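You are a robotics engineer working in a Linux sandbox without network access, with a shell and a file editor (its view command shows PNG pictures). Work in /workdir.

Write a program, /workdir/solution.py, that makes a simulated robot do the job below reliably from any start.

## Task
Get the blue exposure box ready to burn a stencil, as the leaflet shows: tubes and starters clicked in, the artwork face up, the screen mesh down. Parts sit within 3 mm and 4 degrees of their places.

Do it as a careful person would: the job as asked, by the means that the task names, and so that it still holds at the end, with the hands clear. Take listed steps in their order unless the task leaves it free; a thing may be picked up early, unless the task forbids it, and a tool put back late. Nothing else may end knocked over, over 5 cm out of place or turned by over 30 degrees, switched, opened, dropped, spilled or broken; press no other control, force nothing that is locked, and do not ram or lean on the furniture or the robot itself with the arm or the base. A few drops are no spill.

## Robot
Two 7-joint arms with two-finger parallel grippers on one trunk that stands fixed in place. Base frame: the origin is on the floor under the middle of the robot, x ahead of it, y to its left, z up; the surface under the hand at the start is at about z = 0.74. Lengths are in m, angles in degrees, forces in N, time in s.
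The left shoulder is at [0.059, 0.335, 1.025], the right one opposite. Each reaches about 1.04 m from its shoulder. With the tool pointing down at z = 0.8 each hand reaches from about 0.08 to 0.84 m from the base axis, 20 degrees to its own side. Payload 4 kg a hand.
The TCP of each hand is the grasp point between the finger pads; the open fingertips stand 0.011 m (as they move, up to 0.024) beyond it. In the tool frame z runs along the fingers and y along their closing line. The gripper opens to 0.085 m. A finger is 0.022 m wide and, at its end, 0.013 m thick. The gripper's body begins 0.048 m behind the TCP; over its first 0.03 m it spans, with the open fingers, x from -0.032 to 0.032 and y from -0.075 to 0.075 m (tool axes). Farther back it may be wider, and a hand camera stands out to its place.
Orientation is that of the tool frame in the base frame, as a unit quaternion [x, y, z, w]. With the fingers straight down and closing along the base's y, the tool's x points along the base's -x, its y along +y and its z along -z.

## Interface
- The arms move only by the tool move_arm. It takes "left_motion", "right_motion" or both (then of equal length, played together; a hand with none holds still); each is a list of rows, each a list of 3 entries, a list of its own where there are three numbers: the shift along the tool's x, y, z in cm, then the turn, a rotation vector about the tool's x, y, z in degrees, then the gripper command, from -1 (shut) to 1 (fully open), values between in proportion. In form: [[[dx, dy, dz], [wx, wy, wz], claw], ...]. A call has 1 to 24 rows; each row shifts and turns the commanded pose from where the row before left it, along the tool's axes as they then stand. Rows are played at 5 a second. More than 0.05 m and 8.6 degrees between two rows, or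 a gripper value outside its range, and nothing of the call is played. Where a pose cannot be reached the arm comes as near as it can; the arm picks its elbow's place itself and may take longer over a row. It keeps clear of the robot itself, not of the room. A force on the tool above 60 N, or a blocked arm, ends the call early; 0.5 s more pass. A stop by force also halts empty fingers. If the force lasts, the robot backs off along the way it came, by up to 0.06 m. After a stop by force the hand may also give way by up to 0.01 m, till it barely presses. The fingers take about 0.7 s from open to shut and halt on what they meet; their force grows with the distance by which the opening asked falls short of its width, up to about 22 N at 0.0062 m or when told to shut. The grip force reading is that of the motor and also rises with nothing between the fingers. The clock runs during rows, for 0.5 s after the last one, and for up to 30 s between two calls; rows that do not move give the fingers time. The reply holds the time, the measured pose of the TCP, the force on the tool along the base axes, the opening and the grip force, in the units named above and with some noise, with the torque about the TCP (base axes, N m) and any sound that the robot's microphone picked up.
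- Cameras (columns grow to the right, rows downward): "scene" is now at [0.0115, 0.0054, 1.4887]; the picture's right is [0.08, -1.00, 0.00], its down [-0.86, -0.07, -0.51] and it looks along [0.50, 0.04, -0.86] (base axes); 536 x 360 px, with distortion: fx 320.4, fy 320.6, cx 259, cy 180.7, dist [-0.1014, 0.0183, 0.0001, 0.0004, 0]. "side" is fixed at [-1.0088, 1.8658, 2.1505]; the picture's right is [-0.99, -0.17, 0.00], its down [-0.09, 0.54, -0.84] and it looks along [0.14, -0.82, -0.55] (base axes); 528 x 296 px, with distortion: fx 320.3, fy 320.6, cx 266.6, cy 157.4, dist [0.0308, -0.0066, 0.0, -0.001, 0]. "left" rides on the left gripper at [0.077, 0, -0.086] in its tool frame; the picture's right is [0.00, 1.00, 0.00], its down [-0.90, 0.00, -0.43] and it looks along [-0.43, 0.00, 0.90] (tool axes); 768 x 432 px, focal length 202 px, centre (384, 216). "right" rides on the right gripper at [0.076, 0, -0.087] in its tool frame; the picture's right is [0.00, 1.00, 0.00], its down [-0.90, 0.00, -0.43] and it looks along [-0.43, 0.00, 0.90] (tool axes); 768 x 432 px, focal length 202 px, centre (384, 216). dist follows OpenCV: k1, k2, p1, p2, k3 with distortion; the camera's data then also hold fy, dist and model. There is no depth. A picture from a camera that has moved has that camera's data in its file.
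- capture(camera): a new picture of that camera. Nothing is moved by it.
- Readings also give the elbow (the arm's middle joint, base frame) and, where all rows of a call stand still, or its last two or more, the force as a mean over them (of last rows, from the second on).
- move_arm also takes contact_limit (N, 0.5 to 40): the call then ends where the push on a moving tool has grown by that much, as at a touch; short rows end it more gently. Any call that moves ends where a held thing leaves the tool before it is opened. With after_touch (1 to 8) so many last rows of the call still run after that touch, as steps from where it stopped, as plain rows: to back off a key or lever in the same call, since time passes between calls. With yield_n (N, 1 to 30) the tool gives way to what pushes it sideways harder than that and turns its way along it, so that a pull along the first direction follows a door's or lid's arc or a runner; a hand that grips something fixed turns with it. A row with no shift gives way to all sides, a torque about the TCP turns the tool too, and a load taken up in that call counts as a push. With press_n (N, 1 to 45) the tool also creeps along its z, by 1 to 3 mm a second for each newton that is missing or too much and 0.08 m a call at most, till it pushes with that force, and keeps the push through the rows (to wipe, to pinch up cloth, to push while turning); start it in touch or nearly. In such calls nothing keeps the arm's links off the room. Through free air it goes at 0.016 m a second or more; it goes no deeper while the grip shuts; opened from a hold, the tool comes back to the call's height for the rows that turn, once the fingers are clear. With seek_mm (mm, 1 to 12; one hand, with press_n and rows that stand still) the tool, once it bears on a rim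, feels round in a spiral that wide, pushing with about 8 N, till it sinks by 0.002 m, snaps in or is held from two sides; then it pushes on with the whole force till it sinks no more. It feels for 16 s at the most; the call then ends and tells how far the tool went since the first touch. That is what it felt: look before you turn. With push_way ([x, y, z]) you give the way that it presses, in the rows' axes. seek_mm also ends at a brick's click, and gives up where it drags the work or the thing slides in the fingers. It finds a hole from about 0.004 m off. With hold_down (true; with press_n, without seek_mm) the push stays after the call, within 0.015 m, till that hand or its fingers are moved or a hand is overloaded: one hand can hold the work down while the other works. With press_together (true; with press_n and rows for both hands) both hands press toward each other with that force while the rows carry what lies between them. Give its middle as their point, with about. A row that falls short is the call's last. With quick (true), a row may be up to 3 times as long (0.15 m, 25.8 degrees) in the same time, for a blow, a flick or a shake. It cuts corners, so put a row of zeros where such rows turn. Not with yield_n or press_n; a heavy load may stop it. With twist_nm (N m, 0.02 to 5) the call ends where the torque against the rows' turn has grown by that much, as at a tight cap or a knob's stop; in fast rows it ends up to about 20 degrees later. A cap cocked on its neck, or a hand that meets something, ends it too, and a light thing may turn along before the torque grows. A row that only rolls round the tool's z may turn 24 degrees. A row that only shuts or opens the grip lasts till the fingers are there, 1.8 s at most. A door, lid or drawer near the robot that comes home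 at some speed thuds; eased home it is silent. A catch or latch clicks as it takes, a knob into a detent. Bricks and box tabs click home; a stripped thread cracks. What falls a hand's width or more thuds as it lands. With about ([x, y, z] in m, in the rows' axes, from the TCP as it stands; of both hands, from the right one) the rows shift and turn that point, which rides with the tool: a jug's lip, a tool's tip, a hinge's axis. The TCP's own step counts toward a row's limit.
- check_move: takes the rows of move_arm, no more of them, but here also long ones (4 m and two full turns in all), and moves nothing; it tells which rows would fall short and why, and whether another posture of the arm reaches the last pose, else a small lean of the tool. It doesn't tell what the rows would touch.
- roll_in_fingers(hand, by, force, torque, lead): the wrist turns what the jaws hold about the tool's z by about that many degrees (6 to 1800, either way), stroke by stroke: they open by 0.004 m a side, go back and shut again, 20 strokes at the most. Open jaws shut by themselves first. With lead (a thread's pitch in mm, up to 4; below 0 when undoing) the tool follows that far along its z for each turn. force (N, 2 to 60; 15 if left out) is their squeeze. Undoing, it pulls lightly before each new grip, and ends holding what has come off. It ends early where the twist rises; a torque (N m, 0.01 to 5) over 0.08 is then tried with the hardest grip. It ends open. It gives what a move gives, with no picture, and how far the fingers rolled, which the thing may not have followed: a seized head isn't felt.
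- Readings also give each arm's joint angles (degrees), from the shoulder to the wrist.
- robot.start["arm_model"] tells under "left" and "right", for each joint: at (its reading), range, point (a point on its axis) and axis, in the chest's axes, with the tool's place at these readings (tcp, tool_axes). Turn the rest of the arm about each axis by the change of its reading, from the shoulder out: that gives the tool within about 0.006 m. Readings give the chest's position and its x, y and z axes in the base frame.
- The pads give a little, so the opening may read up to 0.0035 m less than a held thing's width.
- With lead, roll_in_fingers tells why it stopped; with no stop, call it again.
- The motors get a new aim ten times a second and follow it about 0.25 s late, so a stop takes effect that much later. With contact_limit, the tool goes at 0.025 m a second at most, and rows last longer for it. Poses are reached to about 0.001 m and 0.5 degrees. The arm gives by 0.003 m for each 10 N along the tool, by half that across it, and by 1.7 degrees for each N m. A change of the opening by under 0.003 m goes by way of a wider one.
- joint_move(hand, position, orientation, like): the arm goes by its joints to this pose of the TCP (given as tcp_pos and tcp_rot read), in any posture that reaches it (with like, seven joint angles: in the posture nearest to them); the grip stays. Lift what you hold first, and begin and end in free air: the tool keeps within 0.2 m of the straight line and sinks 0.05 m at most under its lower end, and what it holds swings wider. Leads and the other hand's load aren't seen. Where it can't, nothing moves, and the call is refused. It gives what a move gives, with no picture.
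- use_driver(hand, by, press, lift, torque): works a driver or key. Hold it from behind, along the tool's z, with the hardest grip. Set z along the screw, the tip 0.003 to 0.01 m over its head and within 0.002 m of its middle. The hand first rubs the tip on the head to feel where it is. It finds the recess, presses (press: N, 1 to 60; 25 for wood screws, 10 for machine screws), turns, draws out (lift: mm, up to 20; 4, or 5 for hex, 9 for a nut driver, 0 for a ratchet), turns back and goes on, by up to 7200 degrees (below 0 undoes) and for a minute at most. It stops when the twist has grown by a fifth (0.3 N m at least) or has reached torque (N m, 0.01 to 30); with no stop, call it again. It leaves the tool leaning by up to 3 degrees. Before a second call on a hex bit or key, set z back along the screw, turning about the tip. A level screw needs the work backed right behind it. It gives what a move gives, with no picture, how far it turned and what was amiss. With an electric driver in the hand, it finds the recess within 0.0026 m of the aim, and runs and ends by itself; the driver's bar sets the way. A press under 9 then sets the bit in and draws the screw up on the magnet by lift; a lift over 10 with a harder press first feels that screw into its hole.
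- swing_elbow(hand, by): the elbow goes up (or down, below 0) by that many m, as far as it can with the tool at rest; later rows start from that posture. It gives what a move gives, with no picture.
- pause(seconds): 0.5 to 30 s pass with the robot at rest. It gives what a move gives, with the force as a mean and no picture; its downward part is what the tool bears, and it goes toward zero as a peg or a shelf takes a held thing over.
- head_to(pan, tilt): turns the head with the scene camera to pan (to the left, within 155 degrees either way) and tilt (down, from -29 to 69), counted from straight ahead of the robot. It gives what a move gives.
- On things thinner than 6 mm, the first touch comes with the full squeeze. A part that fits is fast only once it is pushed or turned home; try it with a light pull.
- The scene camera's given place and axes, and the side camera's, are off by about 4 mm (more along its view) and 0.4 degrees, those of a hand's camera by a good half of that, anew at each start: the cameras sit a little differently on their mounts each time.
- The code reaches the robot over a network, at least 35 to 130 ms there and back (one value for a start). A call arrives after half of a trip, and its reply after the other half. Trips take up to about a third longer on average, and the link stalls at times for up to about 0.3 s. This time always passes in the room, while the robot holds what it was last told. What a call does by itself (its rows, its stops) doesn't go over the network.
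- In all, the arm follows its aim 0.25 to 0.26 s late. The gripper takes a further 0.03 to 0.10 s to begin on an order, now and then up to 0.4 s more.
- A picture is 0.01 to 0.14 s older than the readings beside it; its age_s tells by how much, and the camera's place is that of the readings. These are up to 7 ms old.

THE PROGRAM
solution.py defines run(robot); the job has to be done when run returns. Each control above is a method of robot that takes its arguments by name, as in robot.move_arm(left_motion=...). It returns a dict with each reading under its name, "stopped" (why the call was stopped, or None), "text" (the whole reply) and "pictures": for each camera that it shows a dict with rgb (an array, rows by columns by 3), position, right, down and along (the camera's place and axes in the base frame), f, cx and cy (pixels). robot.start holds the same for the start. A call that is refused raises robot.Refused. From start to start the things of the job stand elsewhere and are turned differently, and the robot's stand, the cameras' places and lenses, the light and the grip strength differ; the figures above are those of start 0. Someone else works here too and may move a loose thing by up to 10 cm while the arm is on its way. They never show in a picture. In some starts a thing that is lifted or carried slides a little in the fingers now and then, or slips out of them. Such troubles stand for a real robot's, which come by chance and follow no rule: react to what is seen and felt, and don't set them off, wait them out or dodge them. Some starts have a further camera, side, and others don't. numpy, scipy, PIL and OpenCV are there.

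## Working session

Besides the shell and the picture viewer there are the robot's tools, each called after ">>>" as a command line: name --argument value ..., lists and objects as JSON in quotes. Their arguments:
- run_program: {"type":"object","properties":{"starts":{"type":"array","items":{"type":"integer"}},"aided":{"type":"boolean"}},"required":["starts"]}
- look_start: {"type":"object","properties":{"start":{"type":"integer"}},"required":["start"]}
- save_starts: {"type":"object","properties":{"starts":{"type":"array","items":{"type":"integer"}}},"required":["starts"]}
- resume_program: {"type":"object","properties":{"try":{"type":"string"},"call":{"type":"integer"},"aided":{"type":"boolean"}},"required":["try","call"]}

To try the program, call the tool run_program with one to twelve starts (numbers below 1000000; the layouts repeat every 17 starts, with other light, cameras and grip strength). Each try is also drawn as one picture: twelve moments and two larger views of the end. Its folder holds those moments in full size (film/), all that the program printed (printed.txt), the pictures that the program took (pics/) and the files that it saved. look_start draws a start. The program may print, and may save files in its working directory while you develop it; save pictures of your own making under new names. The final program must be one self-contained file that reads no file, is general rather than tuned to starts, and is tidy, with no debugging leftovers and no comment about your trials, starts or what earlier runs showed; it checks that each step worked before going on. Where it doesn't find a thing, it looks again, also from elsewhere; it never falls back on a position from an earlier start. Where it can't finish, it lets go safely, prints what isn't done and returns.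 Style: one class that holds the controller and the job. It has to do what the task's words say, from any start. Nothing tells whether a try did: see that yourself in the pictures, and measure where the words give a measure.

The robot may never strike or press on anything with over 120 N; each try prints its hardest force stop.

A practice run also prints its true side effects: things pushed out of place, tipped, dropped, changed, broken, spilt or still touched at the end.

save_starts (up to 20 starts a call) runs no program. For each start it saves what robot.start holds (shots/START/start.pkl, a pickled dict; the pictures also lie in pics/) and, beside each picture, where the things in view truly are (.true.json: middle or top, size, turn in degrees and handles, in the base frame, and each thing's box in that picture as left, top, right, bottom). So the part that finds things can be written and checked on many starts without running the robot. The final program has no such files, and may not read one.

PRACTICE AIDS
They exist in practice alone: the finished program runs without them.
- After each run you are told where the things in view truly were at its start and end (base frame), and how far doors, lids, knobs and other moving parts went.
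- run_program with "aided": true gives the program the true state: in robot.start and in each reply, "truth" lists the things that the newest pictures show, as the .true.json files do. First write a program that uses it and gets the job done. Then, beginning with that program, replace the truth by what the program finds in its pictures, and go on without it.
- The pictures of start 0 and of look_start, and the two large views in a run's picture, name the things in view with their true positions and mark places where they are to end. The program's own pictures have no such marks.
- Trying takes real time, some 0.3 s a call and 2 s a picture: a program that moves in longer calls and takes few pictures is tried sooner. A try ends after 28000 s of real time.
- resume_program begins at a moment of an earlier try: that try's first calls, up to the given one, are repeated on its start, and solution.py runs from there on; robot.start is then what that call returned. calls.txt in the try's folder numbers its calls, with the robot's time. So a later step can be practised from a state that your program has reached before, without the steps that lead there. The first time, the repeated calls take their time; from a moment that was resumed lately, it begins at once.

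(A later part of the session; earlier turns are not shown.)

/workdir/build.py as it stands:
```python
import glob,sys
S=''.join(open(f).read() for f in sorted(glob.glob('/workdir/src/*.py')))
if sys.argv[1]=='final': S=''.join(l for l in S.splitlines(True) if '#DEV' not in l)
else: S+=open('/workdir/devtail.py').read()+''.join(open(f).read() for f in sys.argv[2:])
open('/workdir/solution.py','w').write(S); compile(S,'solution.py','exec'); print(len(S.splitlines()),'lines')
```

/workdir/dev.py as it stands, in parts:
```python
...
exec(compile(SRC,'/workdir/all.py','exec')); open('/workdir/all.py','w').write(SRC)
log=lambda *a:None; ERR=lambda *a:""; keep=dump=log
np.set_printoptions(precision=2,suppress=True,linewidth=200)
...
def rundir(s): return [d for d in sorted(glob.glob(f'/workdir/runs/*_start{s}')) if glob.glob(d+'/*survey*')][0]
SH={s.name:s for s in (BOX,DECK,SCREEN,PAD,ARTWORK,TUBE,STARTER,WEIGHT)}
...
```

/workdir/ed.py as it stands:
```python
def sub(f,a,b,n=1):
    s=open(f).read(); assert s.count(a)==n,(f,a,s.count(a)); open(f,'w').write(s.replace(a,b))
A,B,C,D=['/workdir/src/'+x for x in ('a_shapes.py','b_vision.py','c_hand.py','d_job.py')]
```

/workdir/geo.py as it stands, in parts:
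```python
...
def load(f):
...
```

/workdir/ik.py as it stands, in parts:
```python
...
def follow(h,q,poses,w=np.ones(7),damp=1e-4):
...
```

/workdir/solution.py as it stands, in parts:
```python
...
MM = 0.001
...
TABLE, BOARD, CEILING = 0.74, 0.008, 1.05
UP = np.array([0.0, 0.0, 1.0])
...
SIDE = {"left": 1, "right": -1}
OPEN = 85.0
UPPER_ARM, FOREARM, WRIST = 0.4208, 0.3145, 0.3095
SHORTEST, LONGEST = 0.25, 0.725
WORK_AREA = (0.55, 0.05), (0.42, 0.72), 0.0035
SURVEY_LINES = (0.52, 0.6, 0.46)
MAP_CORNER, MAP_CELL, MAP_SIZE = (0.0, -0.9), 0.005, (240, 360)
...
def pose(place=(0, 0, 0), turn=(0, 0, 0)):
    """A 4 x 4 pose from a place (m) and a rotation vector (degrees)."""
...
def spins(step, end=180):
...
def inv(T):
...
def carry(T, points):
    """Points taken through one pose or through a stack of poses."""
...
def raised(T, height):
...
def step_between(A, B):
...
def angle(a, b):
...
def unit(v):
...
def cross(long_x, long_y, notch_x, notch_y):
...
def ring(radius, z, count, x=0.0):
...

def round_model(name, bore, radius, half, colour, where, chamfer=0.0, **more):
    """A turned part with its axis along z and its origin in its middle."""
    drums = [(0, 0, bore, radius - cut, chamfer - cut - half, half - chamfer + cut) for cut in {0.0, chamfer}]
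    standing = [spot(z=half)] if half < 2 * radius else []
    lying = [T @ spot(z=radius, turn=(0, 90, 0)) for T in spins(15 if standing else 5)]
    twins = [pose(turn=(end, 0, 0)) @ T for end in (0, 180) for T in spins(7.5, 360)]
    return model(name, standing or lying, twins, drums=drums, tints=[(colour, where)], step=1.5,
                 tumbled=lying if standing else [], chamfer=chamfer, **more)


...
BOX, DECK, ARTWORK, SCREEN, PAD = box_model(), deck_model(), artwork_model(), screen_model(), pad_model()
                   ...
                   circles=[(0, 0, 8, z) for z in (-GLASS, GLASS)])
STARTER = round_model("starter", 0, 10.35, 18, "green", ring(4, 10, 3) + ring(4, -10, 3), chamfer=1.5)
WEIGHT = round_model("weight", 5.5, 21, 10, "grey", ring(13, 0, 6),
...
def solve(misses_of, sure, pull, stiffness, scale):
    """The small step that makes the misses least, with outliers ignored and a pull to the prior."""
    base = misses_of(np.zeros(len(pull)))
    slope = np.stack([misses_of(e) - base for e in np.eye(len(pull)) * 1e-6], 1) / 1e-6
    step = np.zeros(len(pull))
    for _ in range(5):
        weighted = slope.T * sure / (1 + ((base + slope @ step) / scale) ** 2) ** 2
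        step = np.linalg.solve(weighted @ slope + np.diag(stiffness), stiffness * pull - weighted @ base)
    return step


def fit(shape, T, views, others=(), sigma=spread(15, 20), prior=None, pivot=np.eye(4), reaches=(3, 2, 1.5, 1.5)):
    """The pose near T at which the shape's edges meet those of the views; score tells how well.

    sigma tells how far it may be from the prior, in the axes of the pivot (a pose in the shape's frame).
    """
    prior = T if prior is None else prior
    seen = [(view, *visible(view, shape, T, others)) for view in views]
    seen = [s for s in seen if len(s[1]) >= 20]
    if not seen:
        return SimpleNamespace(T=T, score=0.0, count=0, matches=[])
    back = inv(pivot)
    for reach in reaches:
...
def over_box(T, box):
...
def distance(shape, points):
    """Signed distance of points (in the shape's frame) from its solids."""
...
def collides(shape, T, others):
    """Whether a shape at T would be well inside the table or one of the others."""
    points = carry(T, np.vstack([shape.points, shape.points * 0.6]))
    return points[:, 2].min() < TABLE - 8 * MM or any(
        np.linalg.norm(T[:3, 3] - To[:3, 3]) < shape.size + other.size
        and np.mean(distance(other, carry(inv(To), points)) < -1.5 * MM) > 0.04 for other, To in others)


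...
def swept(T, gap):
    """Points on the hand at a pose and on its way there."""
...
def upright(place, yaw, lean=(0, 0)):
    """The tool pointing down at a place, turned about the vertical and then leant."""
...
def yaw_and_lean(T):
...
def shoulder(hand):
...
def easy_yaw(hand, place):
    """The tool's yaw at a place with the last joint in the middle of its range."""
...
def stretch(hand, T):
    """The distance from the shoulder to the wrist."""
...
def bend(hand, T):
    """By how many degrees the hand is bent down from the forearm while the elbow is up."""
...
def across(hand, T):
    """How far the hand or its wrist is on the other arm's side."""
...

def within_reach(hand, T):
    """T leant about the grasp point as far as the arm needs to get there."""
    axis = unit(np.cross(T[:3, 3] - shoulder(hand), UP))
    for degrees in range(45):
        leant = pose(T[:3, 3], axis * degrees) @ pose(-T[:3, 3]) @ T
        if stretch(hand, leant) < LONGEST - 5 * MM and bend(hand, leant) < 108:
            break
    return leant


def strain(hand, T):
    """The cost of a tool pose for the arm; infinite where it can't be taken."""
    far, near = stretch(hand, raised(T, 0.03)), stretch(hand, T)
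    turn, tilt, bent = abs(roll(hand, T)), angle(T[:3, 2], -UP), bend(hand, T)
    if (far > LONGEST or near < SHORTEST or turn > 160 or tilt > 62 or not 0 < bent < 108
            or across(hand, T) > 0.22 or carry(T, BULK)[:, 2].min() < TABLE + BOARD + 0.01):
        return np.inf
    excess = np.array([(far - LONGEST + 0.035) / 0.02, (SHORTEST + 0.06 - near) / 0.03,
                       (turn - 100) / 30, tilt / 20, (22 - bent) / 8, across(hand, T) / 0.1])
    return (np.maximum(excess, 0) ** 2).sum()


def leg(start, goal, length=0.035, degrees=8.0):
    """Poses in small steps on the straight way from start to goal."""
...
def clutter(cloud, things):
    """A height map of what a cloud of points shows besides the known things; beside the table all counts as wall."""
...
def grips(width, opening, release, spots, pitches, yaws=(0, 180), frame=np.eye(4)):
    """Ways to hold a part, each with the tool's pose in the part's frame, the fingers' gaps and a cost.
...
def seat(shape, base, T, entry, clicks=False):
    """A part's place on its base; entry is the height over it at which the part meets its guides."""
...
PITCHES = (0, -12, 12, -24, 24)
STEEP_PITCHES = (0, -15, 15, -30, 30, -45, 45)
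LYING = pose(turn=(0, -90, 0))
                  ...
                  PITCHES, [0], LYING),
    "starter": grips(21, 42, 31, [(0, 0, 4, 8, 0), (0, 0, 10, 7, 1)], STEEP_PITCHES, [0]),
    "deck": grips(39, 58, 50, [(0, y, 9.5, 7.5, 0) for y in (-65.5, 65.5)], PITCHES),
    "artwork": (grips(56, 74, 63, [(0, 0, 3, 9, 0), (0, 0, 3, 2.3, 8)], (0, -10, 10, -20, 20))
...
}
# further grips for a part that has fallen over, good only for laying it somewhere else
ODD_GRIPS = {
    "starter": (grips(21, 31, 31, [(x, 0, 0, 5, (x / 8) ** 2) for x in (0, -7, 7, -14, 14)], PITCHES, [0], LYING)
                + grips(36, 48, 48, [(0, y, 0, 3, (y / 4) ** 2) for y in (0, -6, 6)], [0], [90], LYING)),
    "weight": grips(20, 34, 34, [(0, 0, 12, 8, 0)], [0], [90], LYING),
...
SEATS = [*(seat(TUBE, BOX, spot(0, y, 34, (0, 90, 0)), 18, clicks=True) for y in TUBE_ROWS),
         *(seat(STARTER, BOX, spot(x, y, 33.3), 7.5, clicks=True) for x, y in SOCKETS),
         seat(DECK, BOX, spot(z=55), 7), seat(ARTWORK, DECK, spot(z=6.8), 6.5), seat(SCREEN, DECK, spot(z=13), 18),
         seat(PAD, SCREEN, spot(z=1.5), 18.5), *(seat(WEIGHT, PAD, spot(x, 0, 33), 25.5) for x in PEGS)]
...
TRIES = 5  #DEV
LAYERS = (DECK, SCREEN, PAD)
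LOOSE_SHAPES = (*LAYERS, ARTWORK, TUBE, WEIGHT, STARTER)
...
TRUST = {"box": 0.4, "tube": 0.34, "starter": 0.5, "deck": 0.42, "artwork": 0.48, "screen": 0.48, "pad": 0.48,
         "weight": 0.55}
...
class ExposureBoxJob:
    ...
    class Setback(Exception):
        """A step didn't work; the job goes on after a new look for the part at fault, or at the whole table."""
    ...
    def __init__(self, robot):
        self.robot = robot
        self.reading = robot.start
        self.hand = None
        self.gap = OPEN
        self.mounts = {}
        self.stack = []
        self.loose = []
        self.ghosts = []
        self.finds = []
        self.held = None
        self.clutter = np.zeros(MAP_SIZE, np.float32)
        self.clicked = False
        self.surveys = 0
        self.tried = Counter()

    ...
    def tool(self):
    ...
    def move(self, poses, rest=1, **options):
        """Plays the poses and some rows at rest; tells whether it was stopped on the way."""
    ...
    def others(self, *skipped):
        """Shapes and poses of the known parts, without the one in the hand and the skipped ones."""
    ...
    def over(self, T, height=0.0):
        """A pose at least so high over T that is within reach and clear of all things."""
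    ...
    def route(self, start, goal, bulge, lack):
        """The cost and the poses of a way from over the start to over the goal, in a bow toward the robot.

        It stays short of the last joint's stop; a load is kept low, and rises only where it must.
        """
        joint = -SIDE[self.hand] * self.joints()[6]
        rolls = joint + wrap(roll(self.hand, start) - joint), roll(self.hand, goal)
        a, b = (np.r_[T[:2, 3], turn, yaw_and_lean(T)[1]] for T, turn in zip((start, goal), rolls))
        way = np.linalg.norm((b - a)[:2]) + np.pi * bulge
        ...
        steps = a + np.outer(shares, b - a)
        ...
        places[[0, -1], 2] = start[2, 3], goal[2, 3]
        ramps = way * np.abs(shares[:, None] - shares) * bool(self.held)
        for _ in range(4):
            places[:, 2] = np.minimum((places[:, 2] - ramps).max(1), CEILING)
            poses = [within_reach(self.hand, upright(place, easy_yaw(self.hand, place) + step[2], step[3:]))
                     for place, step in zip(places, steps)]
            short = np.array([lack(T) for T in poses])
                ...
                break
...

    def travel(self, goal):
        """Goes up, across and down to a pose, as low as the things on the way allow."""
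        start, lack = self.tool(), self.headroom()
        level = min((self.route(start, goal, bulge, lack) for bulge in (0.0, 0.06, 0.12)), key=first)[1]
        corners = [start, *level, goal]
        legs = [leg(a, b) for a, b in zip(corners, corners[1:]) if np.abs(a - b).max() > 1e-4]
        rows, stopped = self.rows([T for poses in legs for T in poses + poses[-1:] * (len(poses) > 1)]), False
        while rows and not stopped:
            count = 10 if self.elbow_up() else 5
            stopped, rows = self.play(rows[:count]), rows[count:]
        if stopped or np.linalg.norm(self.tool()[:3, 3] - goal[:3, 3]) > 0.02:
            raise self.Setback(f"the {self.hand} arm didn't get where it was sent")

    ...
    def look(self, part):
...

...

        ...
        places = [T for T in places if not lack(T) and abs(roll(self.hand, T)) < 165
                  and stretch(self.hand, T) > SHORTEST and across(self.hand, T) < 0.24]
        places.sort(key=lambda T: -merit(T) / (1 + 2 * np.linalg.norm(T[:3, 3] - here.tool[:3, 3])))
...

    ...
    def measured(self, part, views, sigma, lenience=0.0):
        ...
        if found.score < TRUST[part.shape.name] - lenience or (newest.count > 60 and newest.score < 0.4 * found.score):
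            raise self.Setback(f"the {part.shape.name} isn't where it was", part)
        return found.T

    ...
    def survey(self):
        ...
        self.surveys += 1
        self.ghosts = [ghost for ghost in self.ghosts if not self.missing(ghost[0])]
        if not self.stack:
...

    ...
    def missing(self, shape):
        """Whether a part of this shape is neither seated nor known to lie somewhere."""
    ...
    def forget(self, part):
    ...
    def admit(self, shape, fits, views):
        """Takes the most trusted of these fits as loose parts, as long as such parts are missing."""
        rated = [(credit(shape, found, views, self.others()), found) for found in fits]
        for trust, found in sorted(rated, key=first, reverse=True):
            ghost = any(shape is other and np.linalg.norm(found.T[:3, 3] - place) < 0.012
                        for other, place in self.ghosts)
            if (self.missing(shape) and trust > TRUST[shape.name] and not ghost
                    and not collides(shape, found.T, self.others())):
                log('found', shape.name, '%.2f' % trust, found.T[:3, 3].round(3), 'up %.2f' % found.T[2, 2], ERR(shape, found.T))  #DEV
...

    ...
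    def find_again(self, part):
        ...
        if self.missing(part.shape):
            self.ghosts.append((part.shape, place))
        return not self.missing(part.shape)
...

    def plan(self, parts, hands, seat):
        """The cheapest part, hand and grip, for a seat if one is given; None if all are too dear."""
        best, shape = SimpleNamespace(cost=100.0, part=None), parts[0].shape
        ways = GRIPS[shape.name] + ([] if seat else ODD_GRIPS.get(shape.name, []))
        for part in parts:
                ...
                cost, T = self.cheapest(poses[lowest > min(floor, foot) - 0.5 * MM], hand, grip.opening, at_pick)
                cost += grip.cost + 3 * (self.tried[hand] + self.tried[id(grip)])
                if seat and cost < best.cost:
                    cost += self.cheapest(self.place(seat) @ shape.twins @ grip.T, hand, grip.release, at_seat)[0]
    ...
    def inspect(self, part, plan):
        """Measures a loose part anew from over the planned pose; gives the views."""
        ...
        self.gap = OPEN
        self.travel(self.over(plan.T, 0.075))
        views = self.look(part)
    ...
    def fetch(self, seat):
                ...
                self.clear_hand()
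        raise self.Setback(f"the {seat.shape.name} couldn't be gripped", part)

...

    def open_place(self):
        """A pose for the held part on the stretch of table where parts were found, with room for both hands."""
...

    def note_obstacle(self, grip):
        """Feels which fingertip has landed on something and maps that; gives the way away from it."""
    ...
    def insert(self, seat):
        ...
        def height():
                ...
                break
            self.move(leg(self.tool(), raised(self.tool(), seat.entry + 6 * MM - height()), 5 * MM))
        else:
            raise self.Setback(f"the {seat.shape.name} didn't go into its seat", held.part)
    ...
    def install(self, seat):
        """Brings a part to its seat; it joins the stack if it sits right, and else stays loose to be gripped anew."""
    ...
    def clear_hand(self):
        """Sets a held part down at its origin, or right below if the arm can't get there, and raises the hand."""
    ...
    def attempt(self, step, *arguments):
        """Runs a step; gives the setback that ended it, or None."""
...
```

```bash
cd /workdir; rm -rf src_027; cp -r src src_027; cat > e11.py <<'E'
from ed import *
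# table tolerance
sub(B,"points[:, 2].min() < TABLE - 8 * MM or any(","points[:, 2].min() < TABLE - 14 * MM or any(")
# one-way starter
sub(A,"def round_model(name, bore, radius, half, colour, where, chamfer=0.0, **more):\n    \"\"\"A turned part with its axis along z and its origin in its middle.\"\"\"",
 "def round_model(name, bore, radius, half, colour, where, chamfer=0.0, ends=(0, 180), **more):\n    \"\"\"A turned part with its axis along z and its origin in its middle; ends: the turns end over end that it bears.\"\"\"")
sub(A,"for end in (0, 180) for T in spins(7.5, 360)]","for end in ends for T in spins(7.5, 360)]")
sub(A,"ring(4, -10, 3), chamfer=1.5)","ring(4, -10, 3), chamfer=1.5, ends=[0])")
# arm
sub(C,'''def within_reach(hand, T):
    """T leant about the grasp point as far as the arm needs to get there."""
    axis = unit(np.cross(T[:3, 3] - shoulder(hand), UP))
    for degrees in range(45):
        leant = pose(T[:3, 3], axis * degrees) @ pose(-T[:3, 3]) @ T
        if stretch(hand, leant) < LONGEST - 5 * MM and bend(hand, leant) < 108:
            break
    return leant
''','''def slack(hand, T):
    """How far, in about degrees, the arm is from being folded up or from having a straight wrist."""
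    return min(bend(hand, T), (stretch(hand, T) - SHORTEST) / (2 * MM))


def within_reach(hand, T, least_slack=-np.inf):
    """T leant about the grasp point as far as the arm needs to get there."""
    axis = unit(np.cross(T[:3, 3] - shoulder(hand), UP)) * (-1 if slack(hand, T) < least_slack else 1)
    for degrees in range(45):
        leant = pose(T[:3, 3], axis * degrees) @ pose(-T[:3, 3]) @ T
        if stretch(hand, leant) < LONGEST - 5 * MM and bend(hand, leant) < 108 and slack(hand, leant) >= least_slack:
            break
    return leant


def eased(T):
    """T with a steep lean taken back."""
    yaw, lean = yaw_and_lean(T)
    return upright(T[:3, 3], yaw, 25 * unit(lean)) if np.linalg.norm(lean) > STEEP else T
''')
sub(A,"SHORTEST, LONGEST = 0.25, 0.725\n","SHORTEST, LONGEST = 0.25, 0.725\nSTEEP = 38.0\n")
sub(C,'''    if (far > LONGEST or near < SHORTEST or turn > 160 or tilt > 62 or not 0 < bent < 108
''','''    if (far > LONGEST or slack(hand, T) < 1.5 * max(0.0, tilt - STEEP) or turn > 160 or tilt > 62 or bent > 108
''')
sub(C,'''    "starter": grips(21, 42, 31, [(0, 0, 4, 8, 0), (0, 0, 10, 7, 1)], STEEP_PITCHES, [0]),
''','''    "starter": (grips(21, 42, 31, [(0, 0, 4, 8, 0), (0, 0, 10, 7, 1)], STEEP_PITCHES[:-2], [0])
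                + grips(21, 36, 31, [(x, 0, 7, 8, 1) for x in (-4, 4)], (-30, 30), [0])),
''')
sub(C,'''ODD_GRIPS = {
''','''ODD_GRIPS = {
    "tube": grips(15.5, 24, 24, [(x, 0, 0, 5, 3) for x in (-46, 46, -58, 58)], PITCHES, [0], LYING),
''')
sub(C,"# further grips for a part that has fallen over, good only for laying it somewhere else","# further grips, good only for laying a part somewhere else")
sub(D,'''        ramps = way * np.abs(shares[:, None] - shares) * bool(self.held)
''','''        ramps = way * np.abs(shares[:, None] - shares) * bool(self.held)
        least = min(20, slack(self.hand, start) - 1, slack(self.hand, goal) - 1)
''')
sub(D,'''            poses = [within_reach(self.hand, upright(place, easy_yaw(self.hand, place) + step[2], step[3:]))
''','''            poses = [within_reach(self.hand, upright(place, easy_yaw(self.hand, place) + step[2], step[3:]), least)
''')
sub(D,'''    def travel(self, goal):
        """Goes up, across and down to a pose, as low as the things on the way allow."""
''','''    def travel(self, goal):
        """Goes to a pose; where the hand has to turn much, it doesn't do so at a steep lean."""
        start = self.tool()
        if np.degrees(np.linalg.norm(step_between(start, goal)[:3])) > 20:
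            for T in (start, goal):
                if eased(T) is not T:
                    self.hop(self.over(eased(T)))
        self.hop(goal)

    def hop(self, goal):
        """Goes up, across and down to a pose, as low as the things on the way allow."""
''')
sub(D,"and stretch(self.hand, T) > SHORTEST and across(self.hand, T) < 0.24]","and slack(self.hand, T) > 0 and across(self.hand, T) < 0.24]")
sub(D,"        self.travel(self.over(plan.T, 0.075))","        self.travel(self.over(eased(plan.T), 0.075))")
# doubts
sub(D,"        self.ghosts = []\n","        self.doubts = []\n")
sub(D,'''            raise self.Setback(f"the {part.shape.name} isn't where it was", part)
''','''            self.doubts.append((part.shape, part.T[:3, 3]))
            raise self.Setback(f"the {part.shape.name} isn't where it was", part)
''')
sub(D,"        self.ghosts = [ghost for ghost in self.ghosts if not self.missing(ghost[0])]","        self.doubts = [(shape, place) for shape, place in self.doubts if not self.missing(shape)]")
sub(D,'''            ghost = any(shape is other and np.linalg.norm(found.T[:3, 3] - place) < 0.012
                        for other, place in self.ghosts)
            if (self.missing(shape) and trust > TRUST[shape.name] and not ghost
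''','''            doubts = sum(shape is other and np.linalg.norm(found.T[:3, 3] - place) < 0.012 + shape.size / 4
                         for other, place in self.doubts)
            if (self.missing(shape) and trust > TRUST[shape.name] and doubts < 2
''')
sub(D,'''"""Takes the most trusted of these fits as loose parts, as long as such parts are missing."""''','''"""Takes the most trusted fits as the missing parts, but none at a place that has twice proved empty."""''')
sub(D,"            self.ghosts.append((part.shape, place))","            self.doubts.append((part.shape, place))")
# plan / fetch / open place
sub(D,'''    def plan(self, parts, hands, seat):
        """The cheapest part, hand and grip, for a seat if one is given; None if all are too dear."""
        best, shape = SimpleNamespace(cost=100.0, part=None), parts[0].shape
''','''    def plan(self, parts, hands, seat, limit=100.0):
        """The cheapest part, hand and grip for a seat, or for laying it elsewhere; None if all cost over the limit."""
        best, shape = SimpleNamespace(cost=limit, part=None), parts[0].shape
''')
sub(D,"                cost += grip.cost + 3 * (self.tried[hand] + self.tried[id(grip)])\n","                cost += grip.cost + 3 * (self.tried[hand] + self.tried[id(grip)]) + (0 if seat else DETOUR)\n")
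sub(D,"LAYERS = (DECK","DETOUR = 25\nLAYERS = (DECK")
s=open(D).read(); a=s.index('        for _ in range(5):\n            plan = self.plan'); b=s.index("        raise self.Setback(f\"the {seat.shape.name} couldn't be gripped")
s=s[:a]+'''        for _ in range(5):
            plan = self.plan(parts, SIDE, seat)
            part, cost = (plan.part, plan.cost) if plan else (parts[0], 100.0)
            if cost > DETOUR:
                plan = self.plan([part], SIDE, None, cost) or plan
            if not (plan and plan.cost < 45) and self.roll_away(part):
                continue
            if not plan:
                break
            self.tried[plan.hand] += 1
            views = self.inspect(part, plan)
            plan = self.plan([part], [plan.hand], plan.seat, plan.cost + 20)
            if plan and self.take(plan, views):
                if plan.seat:
                    return
                self.lay_ready(seat)
'''+s[b:]
a=s.index('    def open_place'); b=s.index('    def note_obstacle')
s=s[:a]+'''    def lay_ready(self, seat):
        """Lays the held part in the open, among the places where parts were found, turned so as to be easy to seat."""
        held, crowding = self.held, self.crowding(self.others())
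        points, low, high = held.part.shape.points, np.min(self.finds, 0), np.max(self.finds, 0)
        lying = pose([*-held.origin[:2, 3], TABLE + BOARD - carry(held.origin, points)[:, 2].min()]) @ held.origin
        choices, least = [], 100.0
        for x, y in product(np.linspace(low[0], high[0], 8), np.linspace(low[1], high[1], 21)):
            place = np.array([x, y, TABLE + 0.03])
            awkward = sum(min(30, strain(hand, upright(place, easy_yaw(hand, place)))) for hand in SIDE)
            for T in pose((x, y, 0)) @ np.array(spins(30, 360)) @ lying:
                cost = awkward + strain(self.hand, T @ inv(held.T))
                if cost < least + 10:
                    cost += crowding(np.vstack([swept(T @ inv(held.T), OPEN), carry(T, points)]))
                    choices.append((cost, SimpleNamespace(shape=seat.shape, T=T)))
                    least = min(least, cost)
        parts = [part for cost, part in sorted(choices, key=first)[:30] if cost < least + 10]
        if parts:
            plan = self.plan(parts, SIDE, seat)
            held.origin = plan.part.T if plan else parts[0].T
        log('ASIDE', held.origin[:3, 3], '%.1f' % least, len(parts))  #DEV
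        self.clear_hand()

'''+s[b:]
open(D,'w').write(s)
sub(D,'''            self.move(leg(self.tool(), raised(self.tool(), seat.entry + 6 * MM - height()), 5 * MM))
''','''            upside_down = seat.shape is STARTER and held.origin[2, 2] < 0.7 and height() < 1.5 * MM
            self.move(leg(self.tool(), raised(self.tool(), seat.entry + 6 * MM - height()), 5 * MM))
            if upside_down:
                held.T, held.origin = (T @ pose(turn=(180, 0, 0)) for T in (held.T, held.origin))
                self.lay_ready(seat)
                raise self.Setback("the starter went in wrong end first and didn't click", held.part)
''')
E
python e11.py; python build.py final; python lint.py;  awk 'length>120{print FILENAME": "FNR": "length}' solution.py
cat > mock.py <<'E'
# offline arm: runs install() with min-norm IK and no pictures; usage: mock.py MODE SEEDS...
from dev import *
import dev,ik
dev.in_fingers=lambda shape,T,view,others:(T,False)
class Refused(Exception): pass
class Mock:
    Refused=Refused
    def __init__(s):
        s.q={h:np.array([-17,14,0,90,0,76,70.]) for h in SIDE}; s.gap={h:85. for h in SIDE}; s.Q=[]; s.E=[]; s.calls=0; s.short=0; s.job=None; s.snap=True
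        for h in SIDE:
            p=np.array([0.46,0.04+0.46*SIDE[h],CEILING]); s.q[h]=ik.follow(h,s.q[h],[upright(p,easy_yaw(h,p)-70*SIDE[h])]*20)[-1]
        s.start=s.read()
    def read(s,text=''):
        r=dict(text=text,stopped=None); s.calls+=1
        for h in SIDE:
            T=ik.fk(h,s.q[h])[0]; r[h+'_tcp_pos']=T[:3,3]; r[h+'_tcp_rot']=Rotation.from_matrix(T[:3,:3]).as_quat(); r[h+'_joint angles']=s.q[h]; r[h+'_finger_gap']=s.gap[h]*MM
        return r
    def move_arm(s,**k):
        h='left' if 'left_motion' in k else 'right'; T=ik.fk(h,s.q[h])[0]; text=''
        for d,w,c in k[h+'_motion']:
            assert np.linalg.norm(d)<=5 and np.linalg.norm(w)<=8.6
            T=T@pose(np.array(d)/100,w); s.q[h]=ik.follow(h,s.q[h],[T]*2)[-1]; s.Q.append(s.q[h]); F,P,_=ik.fk(h,s.q[h]); s.E.append(P[3][1]*SIDE[h])
            s.short=max(s.short,np.linalg.norm(F[:3,3]-T[:3,3])); s.gap[h]=max((c+1)/2*85,s.width)
        if s.job.held and 'contact_limit' in k and s.snap: text='heard: snap'
        return s.read(text)
    def swing_elbow(s,hand,by):
        q=s.q[hand]; T,P,A=ik.fk(hand,q); z0=P[3][2]
        for _ in range(60):
            _,P,A=ik.fk(hand,q); J=np.vstack([A.T,np.cross(A,T[:3,3]-P).T]); n=np.linalg.svd(J)[2][-1]*2
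            c=[ik.follow(hand,q+d,[T])[-1] for d in (n,-n)]; z=[ik.fk(hand,x)[1][3][2] for x in c]; i=int(np.argmax(z))
            if z[i]<P[3][2]+0.0003 or z[i]>z0+by: break
            q=c[i]
        s.q[hand]=q; return s.read()
    def joint_move(s,hand,position,orientation,like):
        s.q[hand]=ik.follow(hand,like,[ik.fk(hand,s.q[hand])[0]]*20)[-1]; s.jm=1; return s.read()
    def capture(s,camera):
        T=ik.fk(camera,s.q[camera])[0]; R=T[:3,:3]
        return dict(pictures={camera:dict(rgb=np.zeros((432,768,3),np.uint8),position=carry(T,[[0.077,0,-0.086]])[0],right=R@[0,1,0],down=R@[-0.902,0,-0.431],along=R@[-0.431,0,0.902],f=202,cx=384,cy=216)})
class Job(ExposureBoxJob):
    def measured(s,part,*a,**k): return part.T
    def locate_stack(s,*a): pass
    def check(s,part,seat): super().check(part,seat); return True
    def take(s,plan,views): s.robot.width=plan.grip.width-1; s.notes.append('%s%s%.0f/t%.0f'%('' if plan.seat else '^',plan.hand[0],plan.cost,angle(plan.T[:3,2],-UP))); return super().take(plan,views)
    def roll_away(s,*a): s.notes.append('ROLL'); return False
    def centre(s,p): pass
    def find_again(s,p): s.robot.snap=True; return True
    def survey(s): pass
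    def release(s):
        s.held.part.T=raised(s.held.part.T,0.003 if over_box(s.held.part.T,s.stack[0].T) else 0.003); super().release()
mode=sys.argv[1]
for a in map(int,sys.argv[2:]):
    g=np.random.default_rng(a); s=17+a%17; t0=time.time()
    K=[SimpleNamespace(shape=SH[n],T=T) for n,T in pickle.load(open(rundir(s)+'/known.pk','rb'))]
    R=Mock(); R.width=0; j=R.job=Job(R); j.notes=[]; j.hand='left'; j.stack=K[:1]; j.loose=K[1:]; j.finds=[k.T[:2,3] for k in K[1:]]; j.clutter=np.load(rundir(s)+'/clutter.npy')
    n=10
    if mode=='lying':
        k=2+a%2; n=k+1
        for st in SEATS[:k]:
            p=[q for q in j.loose if q.shape is st.shape][0]; j.forget(p); p.T=j.place(st); j.stack.append(p)
        ps=[q for q in j.loose if q.shape is STARTER]; p=ps[0]
        for q in ps[1:]: j.forget(q)
        o=p.T[:2,3].copy()
        while True:
            xy=o+(K[0].T[:2,3]-o)*g.uniform(0,1)+g.normal(0,0.04,2)
            T=pose([*xy,TABLE+0.0104],g.uniform(0,360)*UP)@pose(turn=(0,90,0))
            if over_box(T,K[0].T): T=raised(T,0.015)
            if xy[0]>0.26 and all(distance(sh,carry(inv(X),carry(T,STARTER.points))).min()>-0.0005 for sh,X in j.others(p)): break
        p.T=T; j.notes.append('%s%s'%(xy,'BOX'*int(over_box(T,K[0].T)))); R.snap=bool(a//2%2)
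    sb=None
    for _ in range(n+3-len(j.stack)):
        if len(j.stack)>n: break
        sb=j.attempt(j.advance,sb)
        if sb: j.notes.append('<'+str(sb)[4:24]+'>')
    Q=np.array(R.Q or [np.zeros(7)])
    print(a,'OK' if len(j.stack)>n else 'FAIL','%.0fs %dc'%(time.time()-t0,R.calls),*(j.notes if mode=='lying' else [x for x in j.notes if x[0] in '<R^']),'| elb %.2f J6min %d J4max %d |J5| %d |J3| %d short %.0f'%(max(R.E or [0]),Q[:,5].min(),Q[:,3].max(),abs(Q[:,4]).max(),abs(Q[:,2]).max(),R.short*1000),'JM'*hasattr(R,'jm'),flush=True)
E
sed -i 's/^log=lambda \*a:None; ERR/import traceback\nlog=lambda *a:print(*a) if a[0]=="REFUSED" else None; ERR/' dev.py
timeout 500 python mock.py lying 0 1 2 3
```

```text
1671 lines
once: []
undefined: {'error'}
0 OK 28s 109c [ 0.46 -0.09] ^r30/t0 ^l32/t14 r22/t60 <starter went in wron> r27/t60 | elb 0.50 J6min 19 J4max 129 |J5| 65 |J3| 55 short 0 JM
1 OK 38s 136c [ 0.52 -0.08] ^l33/t15 ^r30/t0 l24/t60 <starter went in wron> ^r33/t0 l30/t60 | elb 0.38 J6min 28 J4max 114 |J5| 60 |J3| 42 short 0 JM
2 OK 13s 42c [0.44 0.06] ^l30/t0 l22/t60 | elb 0.37 J6min 35 J4max 117 |J5| 40 |J3| 42 short 0 
3 OK 13s 48c [ 0.51 -0.01] ^r29/t0 l18/t60 | elb 0.38 J6min 30 J4max 127 |J5| 49 |J3| 34 short 0 
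```

```bash
cd /workdir && ls && wc -l src/*.py solution.py
```

```text
all.py
base.py
body.py
build.py
col.py
collect.py
dev.py
devtail.py
drop.py
e1.py
e10.py
e11.py
e2.py
e3.py
e4.py
e5.py
e6.py
e7.py
e8.py
e9.py
ed.py
ends.py
extra.py
fitlib.py
g1.py
geo.py
he0.pkl
ik.py
lay.py
lg.sh
lint.py
meas.py
mkres.py
mock.py
o1.txt
o2.txt
old
par.sh
pics
prof.py
q1.py
q10.py
q11.py
q12.py
q13.py
q14.py
q15.py
q16.py
q17.py
q18.py
q19.py
q2.py
q20.py
q21.py
q22.py
q3.py
q4.py
q5.py
q6.py
q7.py
q8.py
q9.py
res.py
runs
shots
solution.py
src
src_016
src_024
src_027
start0
summ.sh
sw.py
t1.py
t10.py
t11.py
t12.py
t2.py
t3.py
t4.py
t5.py
t6.py
t7.py
t8.py
t9.py
v
x1.py
   257 src/a_shapes.py
   429 src/b_vision.py
   221 src/c_hand.py
   795 src/d_job.py
  1671 solution.py
  3373 total
```

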